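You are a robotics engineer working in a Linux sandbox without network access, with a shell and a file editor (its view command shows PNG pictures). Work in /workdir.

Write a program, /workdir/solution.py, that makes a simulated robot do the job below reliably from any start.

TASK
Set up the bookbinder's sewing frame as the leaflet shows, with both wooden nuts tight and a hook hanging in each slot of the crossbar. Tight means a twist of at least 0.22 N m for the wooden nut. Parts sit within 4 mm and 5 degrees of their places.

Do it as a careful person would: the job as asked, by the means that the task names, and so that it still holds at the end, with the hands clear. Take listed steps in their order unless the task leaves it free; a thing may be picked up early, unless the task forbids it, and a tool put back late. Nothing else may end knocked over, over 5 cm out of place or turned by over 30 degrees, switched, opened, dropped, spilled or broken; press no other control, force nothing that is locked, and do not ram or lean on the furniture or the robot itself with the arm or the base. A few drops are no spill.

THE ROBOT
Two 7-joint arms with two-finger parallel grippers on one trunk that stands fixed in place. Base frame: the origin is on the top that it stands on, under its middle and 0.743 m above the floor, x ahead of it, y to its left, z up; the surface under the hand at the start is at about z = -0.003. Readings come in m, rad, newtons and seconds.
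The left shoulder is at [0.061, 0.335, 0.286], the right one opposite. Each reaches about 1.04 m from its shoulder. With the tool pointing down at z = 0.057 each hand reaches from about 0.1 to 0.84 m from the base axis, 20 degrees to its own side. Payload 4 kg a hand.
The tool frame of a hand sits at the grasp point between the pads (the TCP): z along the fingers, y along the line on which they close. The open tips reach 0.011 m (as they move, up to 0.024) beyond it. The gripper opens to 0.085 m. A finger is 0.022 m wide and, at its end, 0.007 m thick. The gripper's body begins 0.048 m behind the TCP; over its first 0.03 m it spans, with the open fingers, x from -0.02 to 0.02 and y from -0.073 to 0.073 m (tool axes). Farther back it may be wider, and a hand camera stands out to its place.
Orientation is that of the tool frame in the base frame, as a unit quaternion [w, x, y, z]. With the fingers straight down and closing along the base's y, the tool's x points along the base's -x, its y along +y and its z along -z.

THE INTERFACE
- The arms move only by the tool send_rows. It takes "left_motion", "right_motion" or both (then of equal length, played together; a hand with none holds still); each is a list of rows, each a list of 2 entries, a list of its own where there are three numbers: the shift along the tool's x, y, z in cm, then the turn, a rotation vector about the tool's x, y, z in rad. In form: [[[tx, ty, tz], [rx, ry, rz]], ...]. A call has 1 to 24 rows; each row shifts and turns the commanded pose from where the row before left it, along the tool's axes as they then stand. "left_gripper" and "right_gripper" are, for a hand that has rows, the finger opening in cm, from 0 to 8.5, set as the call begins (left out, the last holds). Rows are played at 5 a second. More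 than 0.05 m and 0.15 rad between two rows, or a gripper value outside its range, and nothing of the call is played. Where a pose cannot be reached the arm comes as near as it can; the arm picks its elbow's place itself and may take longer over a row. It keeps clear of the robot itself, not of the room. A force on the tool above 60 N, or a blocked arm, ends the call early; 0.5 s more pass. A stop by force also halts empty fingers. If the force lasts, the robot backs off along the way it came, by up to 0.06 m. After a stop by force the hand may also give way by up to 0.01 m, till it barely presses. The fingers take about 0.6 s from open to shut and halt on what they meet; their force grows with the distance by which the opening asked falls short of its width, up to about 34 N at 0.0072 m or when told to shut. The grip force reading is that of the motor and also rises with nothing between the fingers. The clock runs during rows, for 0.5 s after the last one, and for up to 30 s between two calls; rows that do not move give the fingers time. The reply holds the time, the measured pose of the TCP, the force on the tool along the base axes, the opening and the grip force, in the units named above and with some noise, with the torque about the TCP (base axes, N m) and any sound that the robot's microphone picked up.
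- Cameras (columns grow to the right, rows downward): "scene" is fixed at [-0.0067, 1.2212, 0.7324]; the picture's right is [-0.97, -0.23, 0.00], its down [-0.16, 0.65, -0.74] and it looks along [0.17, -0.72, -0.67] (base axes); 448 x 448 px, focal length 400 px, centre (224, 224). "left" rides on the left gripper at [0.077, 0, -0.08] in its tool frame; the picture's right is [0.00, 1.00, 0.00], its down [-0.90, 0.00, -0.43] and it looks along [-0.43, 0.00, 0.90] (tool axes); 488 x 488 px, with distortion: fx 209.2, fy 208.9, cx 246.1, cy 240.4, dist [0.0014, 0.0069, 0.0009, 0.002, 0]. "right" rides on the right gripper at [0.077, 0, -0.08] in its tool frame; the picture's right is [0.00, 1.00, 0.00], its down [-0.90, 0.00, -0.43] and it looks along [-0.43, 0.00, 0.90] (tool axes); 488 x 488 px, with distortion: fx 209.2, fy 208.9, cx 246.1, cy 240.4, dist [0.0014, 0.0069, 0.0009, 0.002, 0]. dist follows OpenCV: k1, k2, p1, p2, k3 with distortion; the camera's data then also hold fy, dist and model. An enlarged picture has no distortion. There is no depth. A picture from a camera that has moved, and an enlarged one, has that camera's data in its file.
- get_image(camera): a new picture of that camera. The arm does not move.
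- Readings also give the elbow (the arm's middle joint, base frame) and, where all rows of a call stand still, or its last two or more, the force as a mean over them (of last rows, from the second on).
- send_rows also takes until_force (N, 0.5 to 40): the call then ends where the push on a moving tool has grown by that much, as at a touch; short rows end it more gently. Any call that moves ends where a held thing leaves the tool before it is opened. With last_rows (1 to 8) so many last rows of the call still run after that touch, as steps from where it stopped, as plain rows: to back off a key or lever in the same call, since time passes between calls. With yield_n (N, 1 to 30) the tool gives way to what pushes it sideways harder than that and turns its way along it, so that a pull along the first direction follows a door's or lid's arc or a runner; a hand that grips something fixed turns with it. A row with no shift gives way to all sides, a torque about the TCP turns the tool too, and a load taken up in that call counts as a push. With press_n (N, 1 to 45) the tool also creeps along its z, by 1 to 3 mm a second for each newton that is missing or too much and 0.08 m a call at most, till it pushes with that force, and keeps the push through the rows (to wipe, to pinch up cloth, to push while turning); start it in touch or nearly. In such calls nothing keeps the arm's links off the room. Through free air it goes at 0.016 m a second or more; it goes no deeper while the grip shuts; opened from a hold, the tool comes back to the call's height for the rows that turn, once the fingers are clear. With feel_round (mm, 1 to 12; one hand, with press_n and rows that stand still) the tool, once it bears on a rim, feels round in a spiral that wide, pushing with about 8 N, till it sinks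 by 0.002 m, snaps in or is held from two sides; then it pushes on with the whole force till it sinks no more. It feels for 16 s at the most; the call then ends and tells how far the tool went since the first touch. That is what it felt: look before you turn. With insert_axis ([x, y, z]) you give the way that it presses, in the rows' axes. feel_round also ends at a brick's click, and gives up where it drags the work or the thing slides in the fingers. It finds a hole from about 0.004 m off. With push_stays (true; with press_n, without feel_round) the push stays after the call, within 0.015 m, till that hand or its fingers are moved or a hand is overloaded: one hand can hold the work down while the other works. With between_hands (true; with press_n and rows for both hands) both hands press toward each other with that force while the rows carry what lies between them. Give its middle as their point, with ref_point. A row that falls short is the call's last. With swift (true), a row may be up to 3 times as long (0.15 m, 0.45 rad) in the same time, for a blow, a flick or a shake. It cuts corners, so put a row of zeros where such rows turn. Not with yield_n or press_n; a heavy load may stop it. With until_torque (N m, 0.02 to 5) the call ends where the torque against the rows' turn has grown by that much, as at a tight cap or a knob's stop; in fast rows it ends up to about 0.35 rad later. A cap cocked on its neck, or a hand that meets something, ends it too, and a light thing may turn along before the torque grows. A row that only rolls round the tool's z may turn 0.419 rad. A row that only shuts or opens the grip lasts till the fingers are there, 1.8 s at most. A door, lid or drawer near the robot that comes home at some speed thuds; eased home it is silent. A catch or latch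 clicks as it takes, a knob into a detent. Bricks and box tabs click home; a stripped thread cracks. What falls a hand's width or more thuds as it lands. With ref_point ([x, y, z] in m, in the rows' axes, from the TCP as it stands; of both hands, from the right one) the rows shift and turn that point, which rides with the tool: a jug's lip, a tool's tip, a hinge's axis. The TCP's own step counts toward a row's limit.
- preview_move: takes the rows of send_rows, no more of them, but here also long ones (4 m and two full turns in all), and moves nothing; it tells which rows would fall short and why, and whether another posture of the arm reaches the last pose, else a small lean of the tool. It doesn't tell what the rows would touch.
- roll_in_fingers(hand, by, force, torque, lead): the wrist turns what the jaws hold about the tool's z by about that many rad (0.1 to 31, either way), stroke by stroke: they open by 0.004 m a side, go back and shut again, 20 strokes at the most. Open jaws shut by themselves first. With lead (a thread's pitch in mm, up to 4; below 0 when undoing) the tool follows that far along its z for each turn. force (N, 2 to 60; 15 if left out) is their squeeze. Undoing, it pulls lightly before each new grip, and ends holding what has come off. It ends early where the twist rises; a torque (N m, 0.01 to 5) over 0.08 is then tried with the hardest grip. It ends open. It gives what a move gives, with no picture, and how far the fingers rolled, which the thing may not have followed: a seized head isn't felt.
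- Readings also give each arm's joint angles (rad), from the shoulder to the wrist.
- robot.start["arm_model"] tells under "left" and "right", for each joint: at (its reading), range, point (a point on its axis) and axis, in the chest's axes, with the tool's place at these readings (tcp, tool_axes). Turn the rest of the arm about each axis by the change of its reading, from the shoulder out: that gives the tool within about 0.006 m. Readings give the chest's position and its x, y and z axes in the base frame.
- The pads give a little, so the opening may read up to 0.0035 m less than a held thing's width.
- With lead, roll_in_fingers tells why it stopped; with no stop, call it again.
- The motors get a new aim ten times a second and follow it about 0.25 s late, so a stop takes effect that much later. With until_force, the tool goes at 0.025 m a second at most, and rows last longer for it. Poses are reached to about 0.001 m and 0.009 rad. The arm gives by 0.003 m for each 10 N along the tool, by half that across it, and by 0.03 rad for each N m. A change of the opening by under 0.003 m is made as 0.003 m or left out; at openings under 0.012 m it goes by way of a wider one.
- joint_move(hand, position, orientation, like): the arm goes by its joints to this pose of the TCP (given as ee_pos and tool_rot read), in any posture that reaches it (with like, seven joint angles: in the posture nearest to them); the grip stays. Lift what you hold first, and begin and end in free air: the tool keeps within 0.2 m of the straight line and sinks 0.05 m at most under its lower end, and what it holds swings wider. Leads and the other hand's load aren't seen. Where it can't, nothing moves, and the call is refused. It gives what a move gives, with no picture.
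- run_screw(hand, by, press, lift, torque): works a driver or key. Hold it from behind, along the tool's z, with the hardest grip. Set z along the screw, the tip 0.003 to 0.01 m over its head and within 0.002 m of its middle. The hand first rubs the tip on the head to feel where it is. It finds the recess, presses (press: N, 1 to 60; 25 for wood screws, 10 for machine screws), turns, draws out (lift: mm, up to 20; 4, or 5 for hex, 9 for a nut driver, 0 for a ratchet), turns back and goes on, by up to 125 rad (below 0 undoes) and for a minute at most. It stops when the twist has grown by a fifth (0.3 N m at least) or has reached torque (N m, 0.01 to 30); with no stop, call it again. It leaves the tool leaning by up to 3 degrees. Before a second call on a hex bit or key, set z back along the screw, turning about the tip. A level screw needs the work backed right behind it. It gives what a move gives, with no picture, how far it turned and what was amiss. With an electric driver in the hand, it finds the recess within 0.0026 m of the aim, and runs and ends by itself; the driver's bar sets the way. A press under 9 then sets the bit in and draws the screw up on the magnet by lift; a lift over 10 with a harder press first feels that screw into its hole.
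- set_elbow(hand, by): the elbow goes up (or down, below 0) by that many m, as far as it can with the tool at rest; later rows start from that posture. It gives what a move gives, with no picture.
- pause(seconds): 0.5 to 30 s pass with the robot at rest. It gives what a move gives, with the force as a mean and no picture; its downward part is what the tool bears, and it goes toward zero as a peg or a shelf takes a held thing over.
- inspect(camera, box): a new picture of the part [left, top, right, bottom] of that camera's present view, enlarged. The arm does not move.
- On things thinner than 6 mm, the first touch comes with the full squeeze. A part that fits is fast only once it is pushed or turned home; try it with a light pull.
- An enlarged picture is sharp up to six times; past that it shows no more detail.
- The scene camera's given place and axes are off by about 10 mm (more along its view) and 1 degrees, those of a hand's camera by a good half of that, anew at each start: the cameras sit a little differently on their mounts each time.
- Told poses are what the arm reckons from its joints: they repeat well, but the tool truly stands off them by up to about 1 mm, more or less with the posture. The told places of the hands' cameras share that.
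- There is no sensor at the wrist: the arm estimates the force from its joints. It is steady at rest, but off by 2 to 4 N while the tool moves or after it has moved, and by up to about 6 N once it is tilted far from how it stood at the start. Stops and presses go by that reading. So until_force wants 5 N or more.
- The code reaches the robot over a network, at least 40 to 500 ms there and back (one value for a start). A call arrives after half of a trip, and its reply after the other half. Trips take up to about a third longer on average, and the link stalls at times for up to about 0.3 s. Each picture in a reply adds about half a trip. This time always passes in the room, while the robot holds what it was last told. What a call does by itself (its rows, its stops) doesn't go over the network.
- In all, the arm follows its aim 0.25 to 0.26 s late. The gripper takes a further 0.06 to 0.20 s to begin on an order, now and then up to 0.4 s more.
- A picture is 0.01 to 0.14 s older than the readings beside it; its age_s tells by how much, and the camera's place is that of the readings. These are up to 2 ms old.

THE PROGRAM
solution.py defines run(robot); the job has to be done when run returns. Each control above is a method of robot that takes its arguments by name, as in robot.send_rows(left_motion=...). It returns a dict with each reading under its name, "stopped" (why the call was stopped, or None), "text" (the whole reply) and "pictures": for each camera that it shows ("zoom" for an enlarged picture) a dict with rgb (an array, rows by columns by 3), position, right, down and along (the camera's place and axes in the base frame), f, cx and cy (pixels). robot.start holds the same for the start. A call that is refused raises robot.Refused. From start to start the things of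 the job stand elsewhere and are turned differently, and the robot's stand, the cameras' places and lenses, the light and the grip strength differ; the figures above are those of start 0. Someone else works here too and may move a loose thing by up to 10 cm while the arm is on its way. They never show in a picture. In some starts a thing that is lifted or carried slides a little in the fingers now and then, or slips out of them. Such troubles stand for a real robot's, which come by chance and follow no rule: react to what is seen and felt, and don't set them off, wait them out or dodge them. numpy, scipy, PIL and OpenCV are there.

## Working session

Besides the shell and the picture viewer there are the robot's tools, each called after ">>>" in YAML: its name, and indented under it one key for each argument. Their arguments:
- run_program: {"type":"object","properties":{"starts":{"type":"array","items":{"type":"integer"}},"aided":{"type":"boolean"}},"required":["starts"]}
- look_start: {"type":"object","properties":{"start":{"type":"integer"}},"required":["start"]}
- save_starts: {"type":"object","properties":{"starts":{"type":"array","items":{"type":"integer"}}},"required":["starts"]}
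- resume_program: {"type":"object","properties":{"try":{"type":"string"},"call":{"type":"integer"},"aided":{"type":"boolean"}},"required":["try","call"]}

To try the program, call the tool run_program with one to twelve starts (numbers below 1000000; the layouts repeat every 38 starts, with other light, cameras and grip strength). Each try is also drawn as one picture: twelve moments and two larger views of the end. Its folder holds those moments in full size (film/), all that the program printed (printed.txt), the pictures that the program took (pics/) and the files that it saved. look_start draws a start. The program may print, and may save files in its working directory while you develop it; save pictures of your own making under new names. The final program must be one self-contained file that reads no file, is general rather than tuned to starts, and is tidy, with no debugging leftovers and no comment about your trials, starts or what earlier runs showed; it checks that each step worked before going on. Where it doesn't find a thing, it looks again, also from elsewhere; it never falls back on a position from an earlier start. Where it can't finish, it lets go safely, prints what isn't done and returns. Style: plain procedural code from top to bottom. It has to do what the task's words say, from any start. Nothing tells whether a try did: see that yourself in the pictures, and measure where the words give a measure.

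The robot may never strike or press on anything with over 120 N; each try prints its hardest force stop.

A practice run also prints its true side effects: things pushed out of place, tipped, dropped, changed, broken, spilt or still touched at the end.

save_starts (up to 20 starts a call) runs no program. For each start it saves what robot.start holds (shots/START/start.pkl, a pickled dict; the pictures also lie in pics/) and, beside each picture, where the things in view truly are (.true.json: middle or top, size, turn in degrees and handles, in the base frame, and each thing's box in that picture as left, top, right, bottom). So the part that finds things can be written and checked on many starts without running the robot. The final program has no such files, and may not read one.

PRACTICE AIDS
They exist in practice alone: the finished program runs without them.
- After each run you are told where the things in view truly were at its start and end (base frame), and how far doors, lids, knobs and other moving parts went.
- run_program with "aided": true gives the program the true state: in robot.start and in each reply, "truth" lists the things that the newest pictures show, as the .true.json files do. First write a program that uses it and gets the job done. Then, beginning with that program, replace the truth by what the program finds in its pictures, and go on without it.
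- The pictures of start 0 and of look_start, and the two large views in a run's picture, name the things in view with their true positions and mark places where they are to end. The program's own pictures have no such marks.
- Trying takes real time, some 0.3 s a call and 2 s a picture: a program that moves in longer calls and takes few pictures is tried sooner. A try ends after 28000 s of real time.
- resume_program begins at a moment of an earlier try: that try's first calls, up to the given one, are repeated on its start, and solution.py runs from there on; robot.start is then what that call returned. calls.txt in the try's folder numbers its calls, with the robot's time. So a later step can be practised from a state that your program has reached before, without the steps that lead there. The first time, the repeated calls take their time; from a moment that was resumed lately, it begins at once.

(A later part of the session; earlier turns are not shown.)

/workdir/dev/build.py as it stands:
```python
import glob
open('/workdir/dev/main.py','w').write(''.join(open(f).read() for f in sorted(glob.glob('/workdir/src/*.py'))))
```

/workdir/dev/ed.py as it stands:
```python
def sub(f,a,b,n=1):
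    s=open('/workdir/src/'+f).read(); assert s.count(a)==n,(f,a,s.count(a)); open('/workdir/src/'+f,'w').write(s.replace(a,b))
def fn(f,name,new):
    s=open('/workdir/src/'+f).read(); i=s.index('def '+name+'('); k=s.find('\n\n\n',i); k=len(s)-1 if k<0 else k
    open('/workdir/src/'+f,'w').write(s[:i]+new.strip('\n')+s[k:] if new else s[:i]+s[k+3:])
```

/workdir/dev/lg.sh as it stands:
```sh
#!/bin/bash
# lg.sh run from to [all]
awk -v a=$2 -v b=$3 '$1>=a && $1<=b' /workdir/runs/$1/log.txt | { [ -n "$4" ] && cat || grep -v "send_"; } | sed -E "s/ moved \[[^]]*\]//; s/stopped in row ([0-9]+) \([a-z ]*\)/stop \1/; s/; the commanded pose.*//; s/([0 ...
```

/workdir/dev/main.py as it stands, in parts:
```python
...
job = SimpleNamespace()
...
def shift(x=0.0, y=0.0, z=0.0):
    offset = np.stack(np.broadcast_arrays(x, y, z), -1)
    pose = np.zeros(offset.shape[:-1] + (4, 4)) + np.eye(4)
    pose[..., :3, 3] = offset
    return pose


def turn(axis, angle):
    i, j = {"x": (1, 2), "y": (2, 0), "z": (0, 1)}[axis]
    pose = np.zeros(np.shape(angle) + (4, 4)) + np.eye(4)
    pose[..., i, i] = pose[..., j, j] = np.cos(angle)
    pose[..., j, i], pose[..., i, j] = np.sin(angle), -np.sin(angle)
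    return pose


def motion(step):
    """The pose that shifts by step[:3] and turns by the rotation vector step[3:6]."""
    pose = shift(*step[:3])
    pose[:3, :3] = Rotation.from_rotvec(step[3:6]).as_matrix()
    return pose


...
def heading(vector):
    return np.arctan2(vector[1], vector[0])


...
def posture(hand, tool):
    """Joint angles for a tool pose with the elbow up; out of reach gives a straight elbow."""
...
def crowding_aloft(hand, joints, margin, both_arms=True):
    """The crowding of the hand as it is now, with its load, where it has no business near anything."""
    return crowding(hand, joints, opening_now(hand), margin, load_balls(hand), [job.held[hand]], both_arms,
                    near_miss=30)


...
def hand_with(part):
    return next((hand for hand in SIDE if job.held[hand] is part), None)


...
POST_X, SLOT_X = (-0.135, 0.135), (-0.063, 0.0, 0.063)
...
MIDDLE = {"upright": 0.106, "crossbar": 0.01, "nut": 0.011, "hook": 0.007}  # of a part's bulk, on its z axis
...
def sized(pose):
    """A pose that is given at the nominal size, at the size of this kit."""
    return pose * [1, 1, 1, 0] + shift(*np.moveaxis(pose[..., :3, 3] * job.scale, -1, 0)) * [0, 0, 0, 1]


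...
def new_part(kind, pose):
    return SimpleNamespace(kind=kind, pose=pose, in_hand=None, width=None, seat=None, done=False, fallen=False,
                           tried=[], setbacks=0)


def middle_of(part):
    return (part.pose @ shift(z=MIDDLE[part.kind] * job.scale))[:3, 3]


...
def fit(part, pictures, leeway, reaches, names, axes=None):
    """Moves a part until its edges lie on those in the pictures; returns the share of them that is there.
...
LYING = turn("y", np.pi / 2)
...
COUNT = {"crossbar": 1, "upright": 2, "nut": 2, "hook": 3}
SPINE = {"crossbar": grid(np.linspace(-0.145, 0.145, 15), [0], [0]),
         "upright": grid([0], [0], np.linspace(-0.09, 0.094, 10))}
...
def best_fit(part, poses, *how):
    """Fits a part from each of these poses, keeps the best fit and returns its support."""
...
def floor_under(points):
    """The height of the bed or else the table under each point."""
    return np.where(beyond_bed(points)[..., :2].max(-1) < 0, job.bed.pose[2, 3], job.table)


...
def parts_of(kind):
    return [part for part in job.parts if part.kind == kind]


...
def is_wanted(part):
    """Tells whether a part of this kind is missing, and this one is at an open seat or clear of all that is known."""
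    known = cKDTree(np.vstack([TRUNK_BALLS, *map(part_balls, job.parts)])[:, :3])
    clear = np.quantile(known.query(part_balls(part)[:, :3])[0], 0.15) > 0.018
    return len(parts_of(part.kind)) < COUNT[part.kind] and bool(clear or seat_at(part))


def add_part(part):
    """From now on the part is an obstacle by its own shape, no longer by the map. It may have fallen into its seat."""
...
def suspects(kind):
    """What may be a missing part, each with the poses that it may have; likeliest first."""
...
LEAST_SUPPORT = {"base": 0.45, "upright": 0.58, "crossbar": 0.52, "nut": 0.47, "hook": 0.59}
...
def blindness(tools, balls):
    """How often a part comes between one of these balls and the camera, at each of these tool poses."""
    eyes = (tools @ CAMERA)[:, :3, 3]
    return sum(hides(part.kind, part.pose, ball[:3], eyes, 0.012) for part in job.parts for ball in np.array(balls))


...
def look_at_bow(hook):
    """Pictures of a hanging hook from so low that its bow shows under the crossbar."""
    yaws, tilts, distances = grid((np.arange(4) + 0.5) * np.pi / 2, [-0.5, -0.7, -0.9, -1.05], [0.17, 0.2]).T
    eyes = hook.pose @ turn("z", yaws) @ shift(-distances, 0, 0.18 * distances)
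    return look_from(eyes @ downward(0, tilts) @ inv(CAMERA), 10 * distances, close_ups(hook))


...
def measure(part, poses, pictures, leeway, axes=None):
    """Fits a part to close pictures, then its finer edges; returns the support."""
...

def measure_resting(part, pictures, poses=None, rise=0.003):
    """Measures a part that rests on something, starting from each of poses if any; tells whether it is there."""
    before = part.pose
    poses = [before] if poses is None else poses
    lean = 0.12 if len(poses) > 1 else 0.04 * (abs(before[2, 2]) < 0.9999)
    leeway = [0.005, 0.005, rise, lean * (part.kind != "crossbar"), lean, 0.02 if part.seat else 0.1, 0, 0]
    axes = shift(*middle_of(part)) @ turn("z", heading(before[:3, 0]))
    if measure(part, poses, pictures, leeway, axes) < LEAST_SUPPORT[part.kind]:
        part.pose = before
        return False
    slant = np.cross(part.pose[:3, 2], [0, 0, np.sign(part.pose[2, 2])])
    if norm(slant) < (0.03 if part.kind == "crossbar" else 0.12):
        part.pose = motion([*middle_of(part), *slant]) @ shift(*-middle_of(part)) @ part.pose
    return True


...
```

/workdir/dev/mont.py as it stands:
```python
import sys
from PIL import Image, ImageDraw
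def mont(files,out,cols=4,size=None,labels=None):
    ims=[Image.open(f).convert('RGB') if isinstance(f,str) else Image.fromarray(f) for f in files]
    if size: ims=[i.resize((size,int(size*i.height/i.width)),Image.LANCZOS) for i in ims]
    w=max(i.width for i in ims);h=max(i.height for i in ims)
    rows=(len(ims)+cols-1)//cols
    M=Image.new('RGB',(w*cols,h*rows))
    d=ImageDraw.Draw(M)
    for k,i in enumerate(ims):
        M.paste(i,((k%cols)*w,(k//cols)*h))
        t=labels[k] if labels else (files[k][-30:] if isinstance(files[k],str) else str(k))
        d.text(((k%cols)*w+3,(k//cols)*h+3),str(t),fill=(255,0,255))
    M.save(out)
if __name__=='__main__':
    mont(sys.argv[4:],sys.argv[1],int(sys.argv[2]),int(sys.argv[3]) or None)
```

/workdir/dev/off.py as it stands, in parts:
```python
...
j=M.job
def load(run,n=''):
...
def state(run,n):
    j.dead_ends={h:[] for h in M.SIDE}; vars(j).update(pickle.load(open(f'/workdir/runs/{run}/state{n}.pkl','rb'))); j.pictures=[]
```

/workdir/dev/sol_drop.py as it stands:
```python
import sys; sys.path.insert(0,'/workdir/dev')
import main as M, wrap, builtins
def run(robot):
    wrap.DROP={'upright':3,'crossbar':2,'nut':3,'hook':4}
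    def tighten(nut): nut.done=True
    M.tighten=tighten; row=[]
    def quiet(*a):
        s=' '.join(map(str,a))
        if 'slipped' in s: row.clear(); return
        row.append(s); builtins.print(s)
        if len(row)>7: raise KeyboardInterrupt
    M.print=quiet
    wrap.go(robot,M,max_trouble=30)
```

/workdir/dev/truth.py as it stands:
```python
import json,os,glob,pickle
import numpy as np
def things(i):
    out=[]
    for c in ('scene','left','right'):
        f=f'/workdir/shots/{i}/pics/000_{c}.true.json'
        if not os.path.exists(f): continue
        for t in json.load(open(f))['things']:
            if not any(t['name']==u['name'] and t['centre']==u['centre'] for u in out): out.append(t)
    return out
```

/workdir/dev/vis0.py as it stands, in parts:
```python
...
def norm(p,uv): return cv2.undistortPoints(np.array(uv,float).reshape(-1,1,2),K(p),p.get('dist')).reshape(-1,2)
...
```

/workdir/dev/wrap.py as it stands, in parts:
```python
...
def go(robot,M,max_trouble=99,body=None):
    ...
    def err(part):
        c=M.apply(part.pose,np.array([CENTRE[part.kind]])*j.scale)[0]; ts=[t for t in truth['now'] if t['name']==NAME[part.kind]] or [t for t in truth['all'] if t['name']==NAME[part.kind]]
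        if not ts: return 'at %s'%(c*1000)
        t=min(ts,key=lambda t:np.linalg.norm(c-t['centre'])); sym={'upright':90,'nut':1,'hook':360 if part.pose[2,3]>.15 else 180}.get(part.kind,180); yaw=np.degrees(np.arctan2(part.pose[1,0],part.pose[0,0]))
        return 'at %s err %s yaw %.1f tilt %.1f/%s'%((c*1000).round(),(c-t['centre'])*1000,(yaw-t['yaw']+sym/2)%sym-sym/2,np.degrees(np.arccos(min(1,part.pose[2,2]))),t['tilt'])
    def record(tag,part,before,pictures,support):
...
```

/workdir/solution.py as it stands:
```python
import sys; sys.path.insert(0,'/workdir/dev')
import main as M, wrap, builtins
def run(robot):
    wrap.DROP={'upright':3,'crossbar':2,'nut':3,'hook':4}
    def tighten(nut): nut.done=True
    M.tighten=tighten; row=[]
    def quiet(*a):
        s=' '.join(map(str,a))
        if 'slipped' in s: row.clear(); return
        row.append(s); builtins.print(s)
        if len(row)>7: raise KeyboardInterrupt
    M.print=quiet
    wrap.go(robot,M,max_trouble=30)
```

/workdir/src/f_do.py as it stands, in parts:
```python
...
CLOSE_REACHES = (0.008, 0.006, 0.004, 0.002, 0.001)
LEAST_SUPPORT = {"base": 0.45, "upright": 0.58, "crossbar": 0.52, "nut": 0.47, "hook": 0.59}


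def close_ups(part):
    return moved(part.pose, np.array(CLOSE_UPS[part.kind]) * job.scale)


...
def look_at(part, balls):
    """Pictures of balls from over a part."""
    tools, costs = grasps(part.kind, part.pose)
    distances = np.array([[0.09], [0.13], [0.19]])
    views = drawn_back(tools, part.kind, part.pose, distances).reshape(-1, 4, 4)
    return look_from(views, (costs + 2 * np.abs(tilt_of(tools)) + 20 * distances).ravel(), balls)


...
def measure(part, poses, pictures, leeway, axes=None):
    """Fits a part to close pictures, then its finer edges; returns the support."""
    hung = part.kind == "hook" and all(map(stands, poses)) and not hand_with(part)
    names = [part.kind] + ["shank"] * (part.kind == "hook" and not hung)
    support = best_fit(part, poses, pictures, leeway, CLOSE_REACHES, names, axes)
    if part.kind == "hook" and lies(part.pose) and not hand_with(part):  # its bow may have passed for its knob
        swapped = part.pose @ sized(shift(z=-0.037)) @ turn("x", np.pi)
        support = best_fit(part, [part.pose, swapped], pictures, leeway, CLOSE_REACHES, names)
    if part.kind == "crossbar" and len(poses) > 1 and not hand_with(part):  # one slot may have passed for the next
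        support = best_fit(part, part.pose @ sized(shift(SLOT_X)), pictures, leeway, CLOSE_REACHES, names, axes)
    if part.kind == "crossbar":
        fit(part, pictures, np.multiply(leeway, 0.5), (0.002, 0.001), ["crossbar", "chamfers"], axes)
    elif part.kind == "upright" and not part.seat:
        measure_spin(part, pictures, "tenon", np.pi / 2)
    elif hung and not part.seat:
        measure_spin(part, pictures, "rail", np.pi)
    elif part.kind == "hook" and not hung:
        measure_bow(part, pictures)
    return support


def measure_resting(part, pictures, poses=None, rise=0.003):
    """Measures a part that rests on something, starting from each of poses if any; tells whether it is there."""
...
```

```bash
cd /workdir/dev; cat > x3.py <<'EOF'
from off import *
cases=pickle.load(open('xcases.pkl','rb')); R=pickle.load(open('xres.pkl','rb'))
for kind in('upright','nut','hook'):
    print(kind,'right',' '.join('%.2f'%s for s in sorted(r[0][-1][0] for c,r in zip(cases,R) if c['kind']==kind and r[0][-1][1]<.005)[:14]))
    for c,r in sorted(zip(cases,R),key=lambda x:-x[1][0][-1][0]):
        s,e,P=r[0][-1]
        if c['kind']==kind and e>=.005 and (s>M.LEAST_SUPPORT[kind]+.01 or e<1 and c['d']<.04):
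            d=pickle.load(open(c['file'],'rb'))[0]; mid=(P@M.shift(z=M.MIDDLE[kind]*c['scale']))[:3,3]; t=min(d['truth'],key=lambda t:np.linalg.norm(mid-t['centre']),default=dict(name='',centre=0))
            print('  ',c['file'][14:-4],'s %.2f e %.0f d %.0f h %.0f'%(s,e*1000,c['d']*1000,(mid[2]-d['table'])*1000),t['name'],'%.0f'%(1000*np.linalg.norm(mid-t['centre'])))
EOF
python x3.py
```

```text
upright right 0.63 0.65 0.65 0.72 0.74 0.74 0.75 0.75 0.76 0.77 0.77 0.78 0.78 0.78
   050_start201/fits022 s 0.69 e 11 d 34 h 32 frame upright 11
   045_start182/fits018 s 0.69 e 11 d 38 h 15 frame upright 10
   050_start203/fits016 s 0.65 e 9 d 28 h 14 frame upright 9
   041_start167/fits034 s 0.63 e 9000 d 687 h 8 letter t type 26
   050_start201/fits011 s 0.62 e 12 d 35 h 31 frame upright 11
   041_start165/fits007 s 0.62 e 11 d 20 h 15 frame upright 10
   050_start201/fits023 s 0.56 e 12 d 32 h 32 frame upright 11
   044_start169/fits029 s 0.41 e 32 d 13 h 60 frame upright 32
   044_start169/fits018 s 0.40 e 36 d 40 h 80 frame upright 36
   044_start169/fits019 s 0.36 e 92 d 34 h 8 frame upright 92
nut right 0.57 0.62 0.62 0.64 0.64 0.65 0.67 0.70 0.73 0.74 0.74 0.74 0.76 0.76
   050_start203/fits035 s 0.95 e 9000 d 9000 h 13  458
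   050_start199/fits029 s 0.92 e 9000 d 9000 h 14  563
   050_start198/fits052 s 0.84 e 9000 d 9000 h 13  573
   050_start199/fits021 s 0.84 e 9000 d 9000 h 13  579
   050_start199/fits018 s 0.72 e 9000 d 9000 h 10  556
   050_start198/fits075 s 0.60 e 9000 d 633 h 5 packing bar 89
   050_start198/fits081 s 0.55 e 9000 d 708 h 10 packing bar 74
   050_start198/fits079 s 0.51 e 9000 d 493 h 39 leaflet 139
   050_start198/fits077 s 0.51 e 9000 d 467 h 20 leaflet 175
   050_start198/fits071 s 0.45 e 16 d 12 h 20 wooden nut 15
   045_start182/fits044 s 0.44 e 14 d 30 h 31 wooden nut 13
hook right 0.50 0.65 0.69 0.72 0.74 0.76 0.76 0.78 0.79 0.80 0.80 0.81 0.82 0.83
   050_start200/fits106 s 0.87 e 51 d 63 h 8 tape hook 55
   050_start200/fits077 s 0.75 e 9000 d 397 h 7 frame upright 147
   036_start152/fits086 s 0.74 e 9000 d 157 h 44 frame upright 69
   036_start152/fits098 s 0.69 e 9000 d 288 h 37 frame upright 76
   050_start200/fits085 s 0.67 e 9000 d 577 h 5 letter l type 16
   050_start199/fits088 s 0.67 e 9000 d 161 h 9 letter a type 9
   050_start200/fits081 s 0.66 e 9000 d 460 h 18 letter p type 5
   050_start200/fits114 s 0.65 e 62 d 52 h 7 tape hook 45
   050_start200/fits080 s 0.64 e 9000 d 372 h 25 leaflet 129
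   043_start13/fits004 s 0.63 e 9000 d 693 h 24 upright stand 411
   036_start152/fits079 s 0.62 e 9000 d 511 h 18 letter g type 5
   050_start199/fits053 s 0.61 e 9000 d 291 h 21 letter h type 5
   050_start200/fits112 s 0.61 e 9000 d 539 h 5 letter h type 16
   036_start152/fits084 s 0.61 e 9000 d 166 h 39 frame upright 74
   050_start199/fits050 s 0.61 e 9000 d 250 h 15 letter g type 6
   050_start199/fits091 s 0.61 e 9000 d 328 h 16 letter y type 8
   050_start200/fits119 s 0.60 e 9000 d 450 h 24 letter e type 8
   050_start199/fits056 s 0.60 e 9000 d 202 h 15 letter e type 5
   050_start200/fits115 s 0.60 e 9000 d 550 h 22 letter t type 5
   050_start200/fits116 s 0.60 e 9000 d 421 h 23 letter o type 9
   050_start200/fits121 s 0.57 e 51 d 32 h 38 tape hook 30
   050_start200/fits078 s 0.53 e 11 d 28 h 42 tape hook 28
   050_start199/fits043 s 0.48 e 45 d 13 h 0 tape hook 23
   050_start199/fits047 s 0.48 e 33 d 31 h 5 tape hook 26
   050_start199/fits046 s 0.48 e 5 d 19 h 13 tape hook 27
   045_start183/fits048 s 0.45 e 25 d 26 h 33 tape hook 19
```

```bash
cd /workdir/dev; cat > e_tmp.py <<'EOF'
from ed import *
F='f_do.py'
sub(F,'''def close_ups(part):''','''def close_ups(part):''')
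sub(F,'''LEAST_SUPPORT = {"base": 0.45, "upright": 0.58, "crossbar": 0.52, "nut": 0.47, "hook": 0.59}
''','''LEAST_SUPPORT = {"base": 0.45, "upright": 0.58, "crossbar": 0.52, "nut": 0.47, "hook": 0.59}
# Poses in which a part looks much as it does in its own: end for end, or a slot along.
LOOKALIKES = {"upright": shift(z=[0.2035]) @ turn("x", np.pi), "crossbar": shift(SLOT_X[::2]),
              "nut": shift(z=[0.018]) @ turn("x", np.pi), "hook": shift(z=[-0.037]) @ turn("x", np.pi)}
''')
sub(F,'''        swapped = part.pose @ sized(shift(z=-0.037)) @ turn("x", np.pi)
        support = best_fit(part, [part.pose, swapped], pictures, leeway, CLOSE_REACHES, names)
    if part.kind == "crossbar" and len(poses) > 1 and not hand_with(part):  # one slot may have passed for the next
        support = best_fit(part, part.pose @ sized(shift(SLOT_X)), pictures, leeway, CLOSE_REACHES, names, axes)
''','''        swapped = part.pose @ sized(LOOKALIKES["hook"])
        support = best_fit(part, [part.pose, *swapped], pictures, leeway, CLOSE_REACHES, names)
''')
fn(F,'examine','''
def home_in(part, poses, pictures):
    """Fits a part from rough poses, then round by round from around its best fits; returns those that convince."""
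    names, fits = [part.kind] + ["shank"] * (part.kind == "hook"), []
    middle, spreads = shift(z=MIDDLE[part.kind] * job.scale), [0.012, 0.012, 0.006] + [0.1 if part.kind in SPINE else 1] * 3
    for _ in range(6):
        for part.pose in poses:
            support = fit(part, pictures, [0.005, 0.005, 0.006, 0.12, 0.12, 0.1, 0, 0], CLOSE_REACHES, names,
                          shift(*middle_of(part)))
            fits.append((support * (middle_of(part)[2] > floor_under(middle_of(part)[None])[0]), part.pose))
        fits = sorted(fits, key=lambda entry: -entry[0])[:3]
        poses = list(fits[0][1] @ sized(LOOKALIKES[part.kind]))
        for _, pose in fits * 7:
            pivot = shift(*(pose @ middle)[:3, 3])
            poses.append(pivot @ motion(job.random.normal(0, spreads)) @ inv(pivot) @ pose)
    return [pose for support, pose in fits if support > LEAST_SUPPORT[part.kind] + 0.04]


def examine(kind):
    """Looks closely at what may be the missing parts of a kind; tells whether none is missing any more."""
    if len(parts_of(kind)) < COUNT[kind]:
        for part, poses in [(part, poses) for part, poses in suspects(kind) if is_wanted(part)][:4]:
            if is_wanted(part):
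                job.doubts.append(part.pose[:3, 3])
                pictures = look_at(part, [[*middle_of(part), 0.12 if kind in SPINE else 0.055]])
                poses = home_in(new_part(kind, part.pose), poses, pictures) if len(poses) > 1 else poses
                if len(poses) and measure_resting(part, pictures, poses, 0.006) and is_wanted(part):
                    add_part(part)
    return len(parts_of(kind)) == COUNT[kind]
''')
EOF
for k in nut upright hook crossbar; do echo $k $(grep -hE "rest $k sup" ../runs/04[4-9]*/log.txt ../runs/050*/log.txt | sed -E 's/.*sup ([0-9.]+).*err \[ *([-0-9.]+) +([-0-9.]+) +([-0-9.]+) *\].*/\1 \2 \3 \4/' | awk 'NF==4 && $2*$2+$3*$3+$4*$4<12{print $1}' | sort -n | awk '{a[NR]=$1} END{print NR":",a[1],a[2],a[3],a[5],a[10],a[20]}'); done
```

```text
nut 306: 0.49 0.53 0.54 0.56 0.58 0.62
upright 221: 0.69 0.71 0.72 0.73 0.75 0.77
hook 442: 0.63 0.64 0.64 0.66 0.68 0.71
crossbar 104: 0.77 0.77 0.78 0.79 0.81 0.84
```

```bash
cd /workdir/dev; cat > e_tmp.py <<'EOF'
from ed import *
F='f_do.py'
sub(F,'''LEAST_SUPPORT = {"base": 0.45, "upright": 0.58, "crossbar": 0.52, "nut": 0.47, "hook": 0.59}
''','''LEAST_SUPPORT = {"base": 0.45, "upright": 0.58, "crossbar": 0.52, "nut": 0.47, "hook": 0.59}
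# Poses in which a part looks much as it does in its own: end for end, or a slot along.
LOOKALIKES = {"upright": shift(z=[0.2035]) @ turn("x", np.pi), "crossbar": shift(SLOT_X[::2]),
              "nut": shift(z=[0.018]) @ turn("x", np.pi), "hook": shift(z=[-0.037]) @ turn("x", np.pi)}
''')
sub(F,'''        swapped = part.pose @ sized(shift(z=-0.037)) @ turn("x", np.pi)
        support = best_fit(part, [part.pose, swapped], pictures, leeway, CLOSE_REACHES, names)
    if part.kind == "crossbar" and len(poses) > 1 and not hand_with(part):  # one slot may have passed for the next
        support = best_fit(part, part.pose @ sized(shift(SLOT_X)), pictures, leeway, CLOSE_REACHES, names, axes)
''','''        swapped = part.pose @ sized(LOOKALIKES["hook"])
        support = best_fit(part, [part.pose, *swapped], pictures, leeway, CLOSE_REACHES, names)
''')
sub(F,'''def measure_resting(part, pictures, poses=None, rise=0.003):
    """Measures a part that rests on something, starting from each of poses if any; tells whether it is there."""
    before = part.pose
    poses = [before] if poses is None else poses
    lean = 0.12 if len(poses) > 1 else 0.04 * (abs(before[2, 2]) < 0.9999)
    leeway = [0.005, 0.005, rise, lean * (part.kind != "crossbar"), lean, 0.02 if part.seat else 0.1, 0, 0]
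    axes = shift(*middle_of(part)) @ turn("z", heading(before[:3, 0]))
    if measure(part, poses, pictures, leeway, axes) < LEAST_SUPPORT[part.kind]:
''','''def resting_leeway(part, rise, lean):
    """How far a resting part may be off, and the level axes at its middle along which that counts."""
    leeway = np.array([0.005, 0.005, rise, lean * (part.kind != "crossbar"), lean, 0.02 if part.seat else 0.1, 0, 0])
    return leeway, shift(*middle_of(part)) @ turn("z", heading(part.pose[:3, 0]))


def measure_resting(part, pictures, rise=0.003):
    """Measures a part that rests on something; tells whether it is there."""
    before = part.pose
    leeway, axes = resting_leeway(part, rise, 0.04 * (abs(before[2, 2]) < 0.9999))
    if measure(part, [before], pictures, leeway, axes) < LEAST_SUPPORT[part.kind]:
''')
fn(F,'examine','''
def home_in(part, poses, pictures):
    """Fits a part from rough poses, then round by round from around its best fits; tells whether one convinces."""
    names, fits = [part.kind] + ["shank"] * (part.kind == "hook"), []
    scatter = [2.4, 2.4, 1] + [1 if part.kind in SPINE else 8] * 3
    for _ in range(6):
        for part.pose in poses:
            leeway, axes = resting_leeway(part, 0.006, 0.12)
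            support = fit(part, pictures, leeway, CLOSE_REACHES, names, axes)
            sunk = middle_of(part)[2] < floor_under(middle_of(part)[None])[0]
            fits.append((0 if sunk else support, part.pose))
        fits = sorted(fits, key=lambda entry: -entry[0])[:3]
        poses = list(fits[0][1] @ sized(LOOKALIKES[part.kind]))
        for _, part.pose in fits * 7:
            leeway, axes = resting_leeway(part, 0.006, 0.12)
            poses.append(axes @ motion(job.random.normal(0, leeway[:6] * scatter)) @ inv(axes) @ part.pose)
    support, part.pose = fits[0]
    return support > LEAST_SUPPORT[part.kind] + 0.04


def examine(kind):
    """Looks closely at what may be the missing parts of a kind; tells whether none is missing any more."""
    if len(parts_of(kind)) < COUNT[kind]:
        for part, poses in [(part, poses) for part, poses in suspects(kind) if is_wanted(part)][:4]:
            if is_wanted(part):
                job.doubts.append(part.pose[:3, 3])
                pictures = look_at(part, [[*middle_of(part), 0.12 if kind in SPINE else 0.055]])
                likely = len(poses) == 1 or home_in(part, poses, pictures)
                if likely and measure_resting(part, pictures, 0.006) and is_wanted(part):
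                    add_part(part)
    return len(parts_of(kind)) == COUNT[kind]
''')
EOF
python e_tmp.py; python build.py; grep -n "measure_resting(" main.py | cut -c1-140
cat > x4.py <<'EOF'
from off import *
out=[]
def look_from(views,costs,balls):
    base=costs+3*M.blindness(views,balls); best=(np.inf,np.inf)
    for hand in M.SIDE:
        c=M.crowding_aloft(hand,M.posture(hand,views),.06,both_arms=False); t=base+c; best=min(best,(t.min(),c[t.argmin()]))
    return best[1]
M.look_from=look_from
seen={}
for f in sorted(glob.glob('/workdir/runs/0[45]*/state*.pkl')):
    run=f.split('/')[3]; n=f.split('state')[1][:-4]
    if run<'044': continue
    state(run,n)
    if any(j.held.values()): continue
    for p in j.parts:
        key=(run,p.kind,*np.round(p.pose[:3,3]*40))
        if key in seen: continue
        seen[key]=1; out.append((M.look_at(p,M.close_ups(p)),'at',p.kind,bool(p.seat),run,n))
        if p.kind=='hook' and p.seat: out.append((M.look_at_bow(p),'bow',p.kind,1,run,n))
print(len(out))
for o in sorted(out)[-14:]: print(o)
state('050_start201',6)
for x,y in((.634,-.182),(.59,-.227),(.508,-.319)):
    p=M.new_part('upright',M.shift(x,y,.008)@M.turn('z',np.radians(47))@M.LYING@M.shift(z=-.106)); print(M.look_at(p,[[x,y,.008,.12]]),-(j.room@[x,y,1]).max())
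EOF
time python x4.py
```

```text
1458:def measure_resting(part, pictures, rise=0.003):
1510:    if not (measure_resting(part, pictures) or measure_resting(part, look_at(part, close_ups(part)))):
1551:                if likely and measure_resting(part, pictures, 0.006) and is_wanted(part):
1592:        measured = measure_resting(part, look_twice(hand, hover, close_ups(part)))
1606:    if not measure_resting(part, look(hand, close_ups(part)), rise=0) or norm(middle_of(part) - middle) > 0.004:
1783:    if measure_resting(hook, pictures):
365
(0.26636028923523014, 'bow', 'hook', 1, '044_start179', '0')
(0.28672548857350927, 'at', 'upright', True, '050_start198', '10')
(0.293292632259585, 'at', 'hook', False, '050_start200', '10')
(0.31868668734519623, 'bow', 'hook', 1, '050_start200', '10')
(0.3410585222365823, 'bow', 'hook', 1, '050_start199', '10')
(0.3433030634341748, 'bow', 'hook', 1, '044_start175', '0')
(0.348028995398479, 'at', 'upright', True, '050_start198', '10')
(0.3524768086048899, 'bow', 'hook', 1, '045_start184', '10')
(0.3532115087311304, 'bow', 'hook', 1, '044_start171', '2')
(0.37313211656155637, 'bow', 'hook', 1, '050_start202', '10')
(0.3920704640656731, 'at', 'nut', False, '044_start169', '0')
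(0.4100627918143771, 'bow', 'hook', 1, '045_start183', '0')
(1.1020279988402801, 'at', 'hook', False, '050_start202', '5')
(1.4155706128230343, 'bow', 'hook', 1, '044_start173', '0')
inf 0.06918277099300585
237.90120022550593 0.07070635563382544
inf 0.06576093065034894
real	0m19.079s
user	0m16.739s
sys	0m0.636s
```

```bash
cd /workdir/dev; sed -i "s|    if not r\['pictures'\]: return ''|    if not r['pictures'] or not glob.glob(f[:-11]+'state*.pkl'): return ''|" x5.py; time timeout 575 python x5.py | paste - - 
```

```text
165001 u old 0.86 1 new 1 1 t91/90;	165007 u old 0.42 27 new 1 2 t90/90;
165008 u old 0.75 1 new 1 1 t91/90;	165004 u old 0.80 1 new 1 1 t90/90;
177013 c old 0.95 1 new 1 1 t0/0;	180025 c old 0.27 999 new 0 999 t21/;
180026 c old 0.96 0 new 1 0 t0/0;	181017 c old 0.93 2 new 1 2 t11/11;
181020 c old 0.94 2 new 1 2 t0/0;	182003 u old 0.84 1 new 1 1 t0/0;
182011 u old 0.28 74 new 0 75 t176/0;	182012 u old 0.78 1 new 1 1 t0/0;
182015 u old 0.50 20 new 1 1 t92/90;	182016 u old 0.41 59 new 1 1 t89/90;
182017 u old 0.39 33 new 1 1 t90/90;	182018 u old 0.43 23 new 1 2 t91/90;
182019 u old 0.41 25 new 1 1 t90/90;	182020 u old 0.84 2 new 1 2 t90/90;
182030 c old 0.92 1 new 1 1 t0/0;	198032 c old 0.94 1 new 1 1 t0/0;
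198035 c old 0.94 1 new 1 1 t0/0;	198039 c old 0.95 1 new 1 1 t3/0;
201009 u old 0.29 32 new 1 2 t100/100;	201010 u old 0.29 25 new 1 3 t100/100;
201011 u old 0.35 64 new 1 2 t100/100;	201012 u old 0.37 35 new 1 2 t100/100;
201013 u old 0.30 28 new 1 2 t100/100;	201015 u old 0.33 35 new 1 2 t99/100;
201020 u old 0.50 14 new 1 2 t100/100;	201021 u old 0.35 27 new 1 2 t100/100;
201022 u old 0.37 25 new 1 1 t100/100;	201023 u old 0.43 27 new 1 2 t100/100;
201024 u old 0.37 27 new 1 2 t100/100;	201025 u old 0.28 37 new 1 2 t100/100;
201031 u old 0.34 32 new 1 2 t99/100;	201032 u old 0.29 37 new 1 2 t100/100;
201035 u old 0.33 28 new 1 2 t100/100;	201036 u old 0.25 45 new 1 2 t100/100;
201037 u old 0.38 27 new 1 1 t101/100;	202016 c old 0.89 1 new 1 1 t0/0;
202020 c old 0.93 1 new 1 1 t0/0;	203001 u old 0.90 1 new 1 1 t91/90;
203009 u old 0.81 1 new 1 1 t90/90;	203012 u old 0.82 1 new 1 1 t90/90;
203016 u old 0.53 13 new 1 1 t91/90;	203017 u old 0.84 1 new 1 1 t90/90;
203027 c old 0.97 1 new 1 1 t0/0;	
real	6m48.941s
user	12m37.460s
sys	0m31.263s
```

```bash
cd /workdir; for r in 045_start18{0,1,2,3,4,5} 050_start{198,199,200,201,202,203}; do echo -n "$r: "; grep -E "TEST DROP (upright|crossbar)|!! .*(upright|crossbar) slipped" runs/$r/log.txt | tr -d '[]' | awk '/TEST/{printf "%s@%d z%d; ",substr($4,1,1),$1,$7; t=$1; next} $1-t>6{printf "REAL %s@%d; ",$5,$1}'; echo; done
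```

```text
045_start180: u@178 z72; u@367 z69; u@555 z191; c@791 z246; 
045_start181: u@269 z120; c@469 z304; c@613 z267; 
045_start182: u@209 z73; u@435 z72; u@598 z72; 
045_start183: 
045_start184: u@259 z127; 
045_start185: u@249 z128; REAL upright@405; u@655 z91; u@841 z142; 
050_start198: u@265 z156; u@400 z131; u@596 z155; REAL upright@1071; c@1348 z206; c@1518 z346; 
050_start199: 
050_start200: u@216 z83; 
050_start201: u@280 z78; 
050_start202: REAL upright@191; c@438 z269; 
050_start203: u@438 z318; u@587 z320; u@728 z191; 
```

```bash
cd /workdir; for r in 045_start18{0,1,2,4,5} 050_start{198,201,202,203}; do echo -n "$r: "; grep -E "TEST DROP|heard" runs/$r/log.txt | tr -d '[]' | awk '/TEST/{printf "\n   %s@%d z%d ",substr($4,1,1),$1,$7; next} {printf "<%d %s>",$1,$NF}' | grep -vE "^ +[nh]@"; echo; done; dev/lg.sh 050_start198 180 1800 | grep -E "TEST|!!|< lower|< pick|> set_aside|> spare|> drag" | cut -c1-100
```

```text
045_start180: 
   u@178 z72 <179 thud'>
   u@367 z69 
   u@555 z191 <556 thud'>
   c@791 z246 <793 thud'>

045_start181: 
   u@269 z120 <271 thud'>
   c@469 z304 <470 thud'>
   c@613 z267 <614 thud'>

045_start182: 
   u@209 z73 <211 thud'>
   u@435 z72 <437 thud'>
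   u@598 z72 <600 thud'>

045_start184: 
   u@259 z127 <260 thud'>

045_start185: 
   u@249 z128 <251 thud'>
   u@655 z91 
   u@841 z142 <843 thud'>

050_start198: 
   u@265 z156 <267 thud'>
   u@400 z131 <402 thud'>
   u@596 z155 <598 thud'>
   c@1348 z206 <1350 thud'>
   c@1518 z346 <1520 thud'><1972 thud'>

050_start201: 
   u@280 z78 

050_start202: 
   c@438 z269 <440 thud'>

050_start203: 
   u@438 z318 <440 thud'>
   u@587 z320 <589 thud'>
   u@728 z191 <729 thud'>

 262.9 < pick_up left tilt -26
 265.9 TEST DROP upright [115.8 599.1 156.5]
 269.6 !! put_down the upright slipped out of the fingers state 0
 390.9 < pick_up left tilt -26
 400.6 TEST DROP upright [445.9 297.2 131.9]
 404.3 !! put_down the upright slipped out of the fingers state 1
 593.5 < pick_up left tilt 43
 596.6 TEST DROP upright [137.6 712.1 155.6]
 600.1 !! put_down the upright slipped out of the fingers state 2
 750.4 < pick_up left tilt 43
 786.5 < lower short -1.0
 822.2 !! pick_up the upright is not where it was state 3
 952.0 > spare_seat upright upright
 985.8 < pick_up right tilt 9
1018.9 < lower short -1.2
1071.8 !! pick_up the upright slipped out of the fingers state 4
1259.5 < pick_up left tilt 52
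1306.5 < lower short -0.5
1344.4 < pick_up left tilt -0
1348.8 TEST DROP crossbar [370.9 473.6 206.7]
1352.2 !! put_down the crossbar slipped out of the fingers state 5
1510.8 < pick_up left tilt -0
1518.9 TEST DROP crossbar [286.2 163.8 346.2]
1522.3 !! put_down the crossbar slipped out of the fingers state 6
1637.0 > spare_seat crossbar crossbar
1637.0 > drag_out crossbar
1712.4 !! drag_out the crossbar is not where it was put state 7
```

```bash
cd /workdir; python dev/build.py; awk 'length>120' dev/main.py; cp dev/sol_drop.py solution.py; sed -i 's/np.arccos(min(1,part.pose\[2,2\]))/np.arccos(np.clip(part.pose[2,2],-1,1))/' dev/wrap.py
```

```text
(no output)
```

>>> run_program:
  starts: [204,205,206,207,208,209]
  aided: true

```text
start 204: the program ran to its end; ended at 5485 s after 2050 calls; force stops 0; side effects: sf bar was dropped, not set down; sf post0 was dropped, not set down; sf post1 was dropped, not set down; picture: runs/051_start204/film.png
truly, at the start (base frame, m): sewing frame bed middle [0.455, 0.322, 0.016], turned -130.0 degrees; frame upright middle [0.605, 0.801, 0.109], turned -62.0 degrees; frame upright middle [0.289, 0.37, 0.109], turned -130.0 degrees; crossbar middle [0.556, 0.547, 0.009], turned -42.0 degrees; tape hook middle [0.221, 0.188, 0.057], turned -153.0 degrees; tape hook middle [0.17, 0.162, 0.057], turned -153.0 degrees; tape hook middle [0.119, 0.135, 0.057], turned -153.0 degrees; wooden nut middle [0.377, 0.668, 0.011], turned -155.0 degrees; wooden nut middle [0.535, 0.715, 0.011], turned 32.0 degrees; leaflet middle [0.609, 0.149, 0.135], turned -134.0 degrees; hook stand middle [0.17, 0.162, 0.038], turned -153.0 degrees; upright stand middle [0.675, 0.599, 0.015], turned -130.0 degrees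; letter o type middle [0.165, -0.051, 0.016], turned -130.0 degrees; letter p type middle [0.136, -0.085, 0.016], turned -130.0 degrees; letter e type middle [0.098, -0.053, 0.016], turned -130.0 degrees; type case middle [0.088, -0.103, 0.004], turned -130.0 degrees
truly, at the end (base frame, m): sewing frame bed middle [0.454, 0.322, 0.016], turned -130.0 degrees; frame upright middle [0.403, 0.181, 0.117], turned 50.0 degrees; frame upright middle [0.585, 0.396, 0.117], turned 50.0 degrees; crossbar middle [0.494, 0.289, 0.201], turned 50.0 degrees; tape hook middle [0.436, 0.329, 0.041], turned -44.0 degrees; tape hook middle [0.57, 0.194, 0.005], turned -41.0 degrees; tape hook middle [0.257, 0.173, 0.009], turned -97.0 degrees; wooden nut middle [0.585, 0.396, 0.235], turned -109.0 degrees; wooden nut middle [0.403, 0.181, 0.235], turned -31.0 degrees
Trouble: the nut is not where it was put
Trouble: one nut is not to be seen
Trouble: the nut is not where it was put
Trouble: one hook is not to be seen
Trouble: one hook is not to be seen
Trouble: one hook is not to be seen
Trouble: one hook is not to be seen
Trouble: one hook is not to be seen
Trouble: one hook is not to be seen
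Trouble: one hook is not to be seen
Trouble: the hook is not where it was
Trouble: one hook is not to be seen
Trouble: the hook is not where it was
Trouble: one hook is not to be seen
Trouble: one hook is not to be seen
Trouble: one hook is not to be seen
Not done: 3 of 3 hook(s) not fitted

start 205: the program ran to its end; ended at 4253 s after 1549 calls; force stops 0; side effects: sf hook1 on the floor; sf hook2 was dropped, not set down; sf hook0 was dropped, not set down; sf hook1 was dropped, not set down; picture: runs/051_start205/film.png
truly, at the start (base frame, m): sewing frame bed middle [0.292, -0.118, 0.012], turned 1.0 degrees; frame upright middle [0.216, 0.043, 0.108], turned -42.0 degrees; frame upright middle [0.13, 0.037, 0.108], turned 127.0 degrees; crossbar middle [0.357, 0.149, 0.005], turned 3.0 degrees; tape hook middle [0.228, -0.308, 0.055], turned -75.0 degrees; tape hook middle [0.243, -0.365, 0.055], turned -75.0 degrees; tape hook middle [0.259, -0.422, 0.055], turned -75.0 degrees; wooden nut middle [0.183, 0.392, 0.007], turned 61.0 degrees; wooden nut middle [0.226, 0.278, 0.007], turned -159.0 degrees; letter o type middle [0.37, -0.514, 0.013], turned -88.0 degrees; letter p type middle [0.372, -0.563, 0.013], turned -88.0 degrees; letter a type middle [0.315, -0.516, 0.013], turned -88.0 degrees; letter e type middle [0.317, -0.565, 0.013], turned -88.0 degrees; leaflet middle [0.667, -0.059, 0.132], turned -88.0 degrees; letter r type middle [0.374, -0.612, 0.013], turned -88.0 degrees; letter g type middle [0.319, -0.614, 0.013], turned -88.0 degrees
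truly, at the end (base frame, m): sewing frame bed middle [0.292, -0.118, 0.012], turned 1.0 degrees; frame upright middle [0.146, -0.066, 0.117], turned 1.0 degrees; frame upright middle [0.437, -0.062, 0.117], turned -179.0 degrees; crossbar middle [0.293, -0.064, 0.203], turned 1.0 degrees; tape hook middle [0.082, -0.001, 0.004], turned 89.0 degrees; tape hook middle [-0.062, -0.312, -0.739], turned -88.0 degrees; tape hook middle [0.201, -0.08, 0.038], turned -180.0 degrees; wooden nut middle [0.146, -0.066, 0.239], turned 84.0 degrees; wooden nut middle [0.437, -0.062, 0.239], turned 136.0 degrees; hook stand middle [0.243, -0.365, 0.035], turned -75.0 degrees
Trouble: the fingers met something on their way to the crossbar
Trouble: the crossbar is not where it was
Trouble: the left arm finds no free way
Trouble: the left arm refused a move: it found no way there; nothing moved
Trouble: one hook is not to be seen
Trouble: one hook is not to be seen
Trouble: one hook is not to be seen
Trouble: one hook is not to be seen
Trouble: one hook is not to be seen
Trouble: one hook is not to be seen
Trouble: one hook is not to be seen
Trouble: the right arm finds no free way
stopped by the wrapper

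start 206: the program ran to its end; ended at 2318 s after 986 calls; force stops 0; side effects: sf post1 was dropped, not set down; sf bar was dropped, not set down; picture: runs/051_start206/film.png
truly, at the start (base frame, m): sewing frame bed middle [0.502, 0.363, 0.009], turned -132.0 degrees; frame upright middle [0.384, 0.496, 0.092], turned 162.0 degrees; frame upright middle [0.66, 0.773, 0.092], turned -160.0 degrees; crossbar middle [0.678, 0.506, 0.003], turned -45.0 degrees; tape hook middle [0.267, 0.221, 0.046], turned -149.0 degrees; tape hook middle [0.223, 0.194, 0.046], turned -149.0 degrees; tape hook middle [0.18, 0.168, 0.046], turned -149.0 degrees; wooden nut middle [0.819, 0.71, 0.005], turned -94.0 degrees; wooden nut middle [0.683, 0.619, 0.005], turned -133.0 degrees; letter o type middle [0.212, -0.031, 0.011], turned -134.0 degrees; hook stand middle [0.223, 0.194, 0.028], turned -149.0 degrees; letter a type middle [0.175, 0.004, 0.011], turned -134.0 degrees; letter p type middle [0.181, -0.064, 0.011], turned -134.0 degrees; letter e type middle [0.144, -0.029, 0.011], turned -134.0 degrees; letter r type middle [0.15, -0.097, 0.011], turned -134.0 degrees; letter g type middle [0.113, -0.062, 0.011], turned -134.0 degrees
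truly, at the end (base frame, m): sewing frame bed middle [0.502, 0.363, 0.009], turned -132.0 degrees; frame upright middle [0.62, 0.424, 0.099], turned -132.0 degrees; frame upright middle [0.452, 0.239, 0.099], turned -132.0 degrees; crossbar middle [0.536, 0.332, 0.173], turned -132.0 degrees; tape hook middle [0.267, 0.221, 0.046], turned -149.0 degrees; tape hook middle [0.223, 0.194, 0.046], turned -149.0 degrees; tape hook middle [0.18, 0.168, 0.046], turned -149.0 degrees; wooden nut middle [0.512, 0.211, 0.005], turned 123.0 degrees; wooden nut middle [0.62, 0.424, 0.206], turned 162.0 degrees; leaflet middle [0.715, 0.102, 0.117], turned -144.0 degrees; hook stand middle [0.223, 0.194, 0.028], turned -149.0 degrees; leaflet middle [0.182, -0.473, 0.117], turned -134.0 degrees
Trouble: the fingers met something on their way to the crossbar
Trouble: the crossbar is not where it was
Trouble: the nut is not where it was put
Trouble: the nut is not where it was put
Trouble: the nut is not where it was put
Trouble: the left arm finds no free way
Trouble: the left arm finds no free way
Trouble: the left arm finds no free way
Trouble: the left arm finds no free way
Trouble: the left arm finds no free way
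stopped by the wrapper

start 207: the program ran to its end; ended at 1577 s after 572 calls; force stops 0; side effects: none; picture: runs/051_start207/film.png
truly, at the start (base frame, m): sewing frame bed middle [0.318, -0.156, 0.01], turned 1.0 degrees; frame upright middle [0.218, 0.345, 0.105], turned 152.0 degrees; frame upright middle [0.231, 0.152, 0.105], turned 163.0 degrees; crossbar middle [0.243, 0.022, 0.002], turned -179.0 degrees; tape hook middle [0.349, -0.338, 0.052], turned -89.0 degrees; tape hook middle [0.35, -0.397, 0.052], turned -89.0 degrees; tape hook middle [0.35, -0.456, 0.052], turned -89.0 degrees; wooden nut middle [0.471, 0.182, 0.005], turned 75.0 degrees; wooden nut middle [0.103, 0.202, 0.005], turned -171.0 degrees; leaflet middle [0.679, -0.121, 0.129], turned -90.0 degrees; hook stand middle [0.35, -0.397, 0.032], turned -89.0 degrees; letter o type middle [0.367, -0.542, 0.009], turned -89.0 degrees; letter p type middle [0.367, -0.586, 0.009], turned -89.0 degrees; letter a type middle [0.317, -0.542, 0.009], turned -89.0 degrees; letter r type middle [0.368, -0.63, 0.009], turned -89.0 degrees; letter e type middle [0.318, -0.586, 0.009], turned -89.0 degrees
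truly, at the end (base frame, m): sewing frame bed middle [0.318, -0.156, 0.01], turned 1.0 degrees; frame upright middle [0.172, -0.106, 0.113], turned -178.0 degrees; frame upright middle [0.46, -0.1, 0.113], turned -178.0 degrees; crossbar middle [0.315, -0.034, 0.002], turned 2.0 degrees; tape hook middle [0.349, -0.338, 0.052], turned -89.0 degrees; tape hook middle [0.35, -0.397, 0.052], turned -89.0 degrees; tape hook middle [0.35, -0.456, 0.052], turned -89.0 degrees; wooden nut middle [0.471, 0.182, 0.005], turned 75.0 degrees; wooden nut middle [0.103, 0.202, 0.005], turned -171.0 degrees; upright stand middle [0.328, 0.285, 0.009], turned -89.0 degrees; leaflet middle [0.679, -0.121, 0.129], turned -90.0 degrees; hook stand middle [0.35, -0.397, 0.032], turned -89.0 degrees
Trouble: the left arm finds no free way
Trouble: no hand gets at the crossbar
Trouble: no hand gets at the crossbar
Trouble: no hand gets at the crossbar
Trouble: no hand gets at the crossbar
Trouble: no hand gets at the crossbar
Trouble: no hand gets at the crossbar
Trouble: no hand gets at the crossbar
Trouble: no hand gets at the crossbar
stopped by the wrapper

start 208: the program ran to its end; ended at 4070 s after 1528 calls; force stops 0; side effects: none; picture: runs/051_start208/film.png
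truly, at the start (base frame, m): sewing frame bed middle [0.361, 0.371, 0.015], turned -77.0 degrees; frame upright middle [0.432, 0.715, 0.098], turned -166.0 degrees; frame upright middle [0.131, 0.703, 0.098], turned 75.0 degrees; crossbar middle [0.436, 0.599, 0.008], turned 7.0 degrees; tape hook middle [0.195, 0.094, 0.052], turned -87.0 degrees; tape hook middle [0.198, 0.042, 0.052], turned -87.0 degrees; tape hook middle [0.201, -0.009, 0.052], turned -87.0 degrees; wooden nut middle [0.148, 0.429, 0.01], turned -64.0 degrees; wooden nut middle [0.089, 0.617, 0.01], turned 7.0 degrees; letter o type middle [0.348, -0.093, 0.018], turned -90.0 degrees; letter a type middle [0.292, -0.093, 0.018], turned -90.0 degrees; letter p type middle [0.348, -0.142, 0.018], turned -90.0 degrees; hook stand middle [0.198, 0.042, 0.034], turned -87.0 degrees; letter e type middle [0.292, -0.142, 0.018], turned -90.0 degrees; letter r type middle [0.348, -0.191, 0.018], turned -90.0 degrees; letter g type middle [0.293, -0.191, 0.018], turned -90.0 degrees
truly, at the end (base frame, m): sewing frame bed middle [0.359, 0.369, 0.015], turned -78.0 degrees; frame upright middle [0.431, 0.255, 0.105], turned -78.0 degrees; frame upright middle [0.379, 0.503, 0.105], turned 102.0 degrees; crossbar middle [0.405, 0.379, 0.18], turned -78.0 degrees; tape hook middle [0.366, 0.366, 0.037], turned -175.0 degrees; tape hook middle [0.487, 0.217, 0.005], turned 158.0 degrees; tape hook middle [0.389, 0.378, 0.036], turned 147.0 degrees; wooden nut middle [0.431, 0.255, 0.21], turned -96.0 degrees; wooden nut middle [0.379, 0.504, 0.211], turned 52.0 degrees; hook stand middle [0.322, 0.139, 0.053], turned 51.0 degrees; letter o type middle [0.348, -0.093, 0.018], turned -90.0 degrees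; letter a type middle [0.292, -0.093, 0.018], turned -90.0 degrees; leaflet middle [0.625, 0.325, 0.131], turned -94.0 degrees; letter p type middle [0.348, -0.142, 0.018], turned -90.0 degrees; letter e type middle [0.292, -0.142, 0.018], turned -90.0 degrees; letter r type middle [0.348, -0.191, 0.018], turned -90.0 degrees
Trouble: one hook is not to be seen
Trouble: the hook is not where it was put
Trouble: the hook is not where it was put
Trouble: one hook is not to be seen
Trouble: the hook is not where it was
Trouble: one hook is not to be seen
Trouble: one hook is not to be seen
Trouble: one hook is not to be seen
Trouble: one hook is not to be seen
stopped by the wrapper

start 209: the program ran to its end; ended at 2668 s after 1157 calls; force stops 0; side effects: sf rack tipped; picture: runs/051_start209/film.png
truly, at the start (base frame, m): sewing frame bed middle [0.358, 0.408, 0.006], turned 96.0 degrees; frame upright middle [0.329, 0.93, 0.09], turned 26.0 degrees; frame upright middle [0.15, 0.547, 0.09], turned 104.0 degrees; crossbar middle [0.46, 0.643, -0.001], turned -7.0 degrees; tape hook middle [0.163, 0.236, 0.043], turned -99.0 degrees; tape hook middle [0.154, 0.184, 0.043], turned -99.0 degrees; wooden nut middle [0.261, 0.693, 0.002], turned 168.0 degrees; wooden nut middle [0.202, 0.764, 0.002], turned 111.0 degrees; letter o type middle [0.359, -0.051, 0.008], turned -95.0 degrees; letter a type middle [0.305, -0.047, 0.008], turned -95.0 degrees; letter p type middle [0.355, -0.099, 0.008], turned -95.0 degrees; letter e type middle [0.301, -0.095, 0.008], turned -95.0 degrees; letter r type middle [0.351, -0.147, 0.008], turned -95.0 degrees; letter g type middle [0.298, -0.142, 0.008], turned -95.0 degrees; type case middle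 [0.324, -0.144, -0.004], turned -95.0 degrees; letter t type middle [0.347, -0.194, 0.008], turned -95.0 degrees
truly, at the end (base frame, m): sewing frame bed middle [0.358, 0.408, 0.006], turned 96.0 degrees; frame upright middle [0.297, 0.529, 0.098], turned 6.0 degrees; frame upright middle [0.325, 0.276, 0.098], turned 96.0 degrees; crossbar middle [0.311, 0.402, 0.173], turned -83.0 degrees; tape hook middle [0.303, 0.461, 0.164], turned 96.0 degrees; tape hook middle [0.318, 0.343, 0.164], turned 96.0 degrees; tape hook middle [0.31, 0.403, 0.164], turned 95.0 degrees; wooden nut middle [0.325, 0.276, 0.205], turned 175.0 degrees; wooden nut middle [0.297, 0.529, 0.205], turned 95.0 degrees; letter y type middle [0.344, -0.242, 0.008], turned -95.0 degrees; letter l type middle [0.29, -0.237, 0.008], turned -95.0 degrees; letter t type middle [0.347, -0.194, 0.008], turned -95.0 degrees; letter h type middle [0.294, -0.19, 0.008], turned -95.0 degrees; letter r type middle [0.351, -0.147, 0.008], turned -95.0 degrees; steel chase middle [0.299, -0.393, -0.001], turned -95.0 degrees; letter g type middle [0.298, -0.142, 0.008], turned -95.0 degrees
Trouble: the nut is not between the fingers
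Trouble: the nut is not where it was
```

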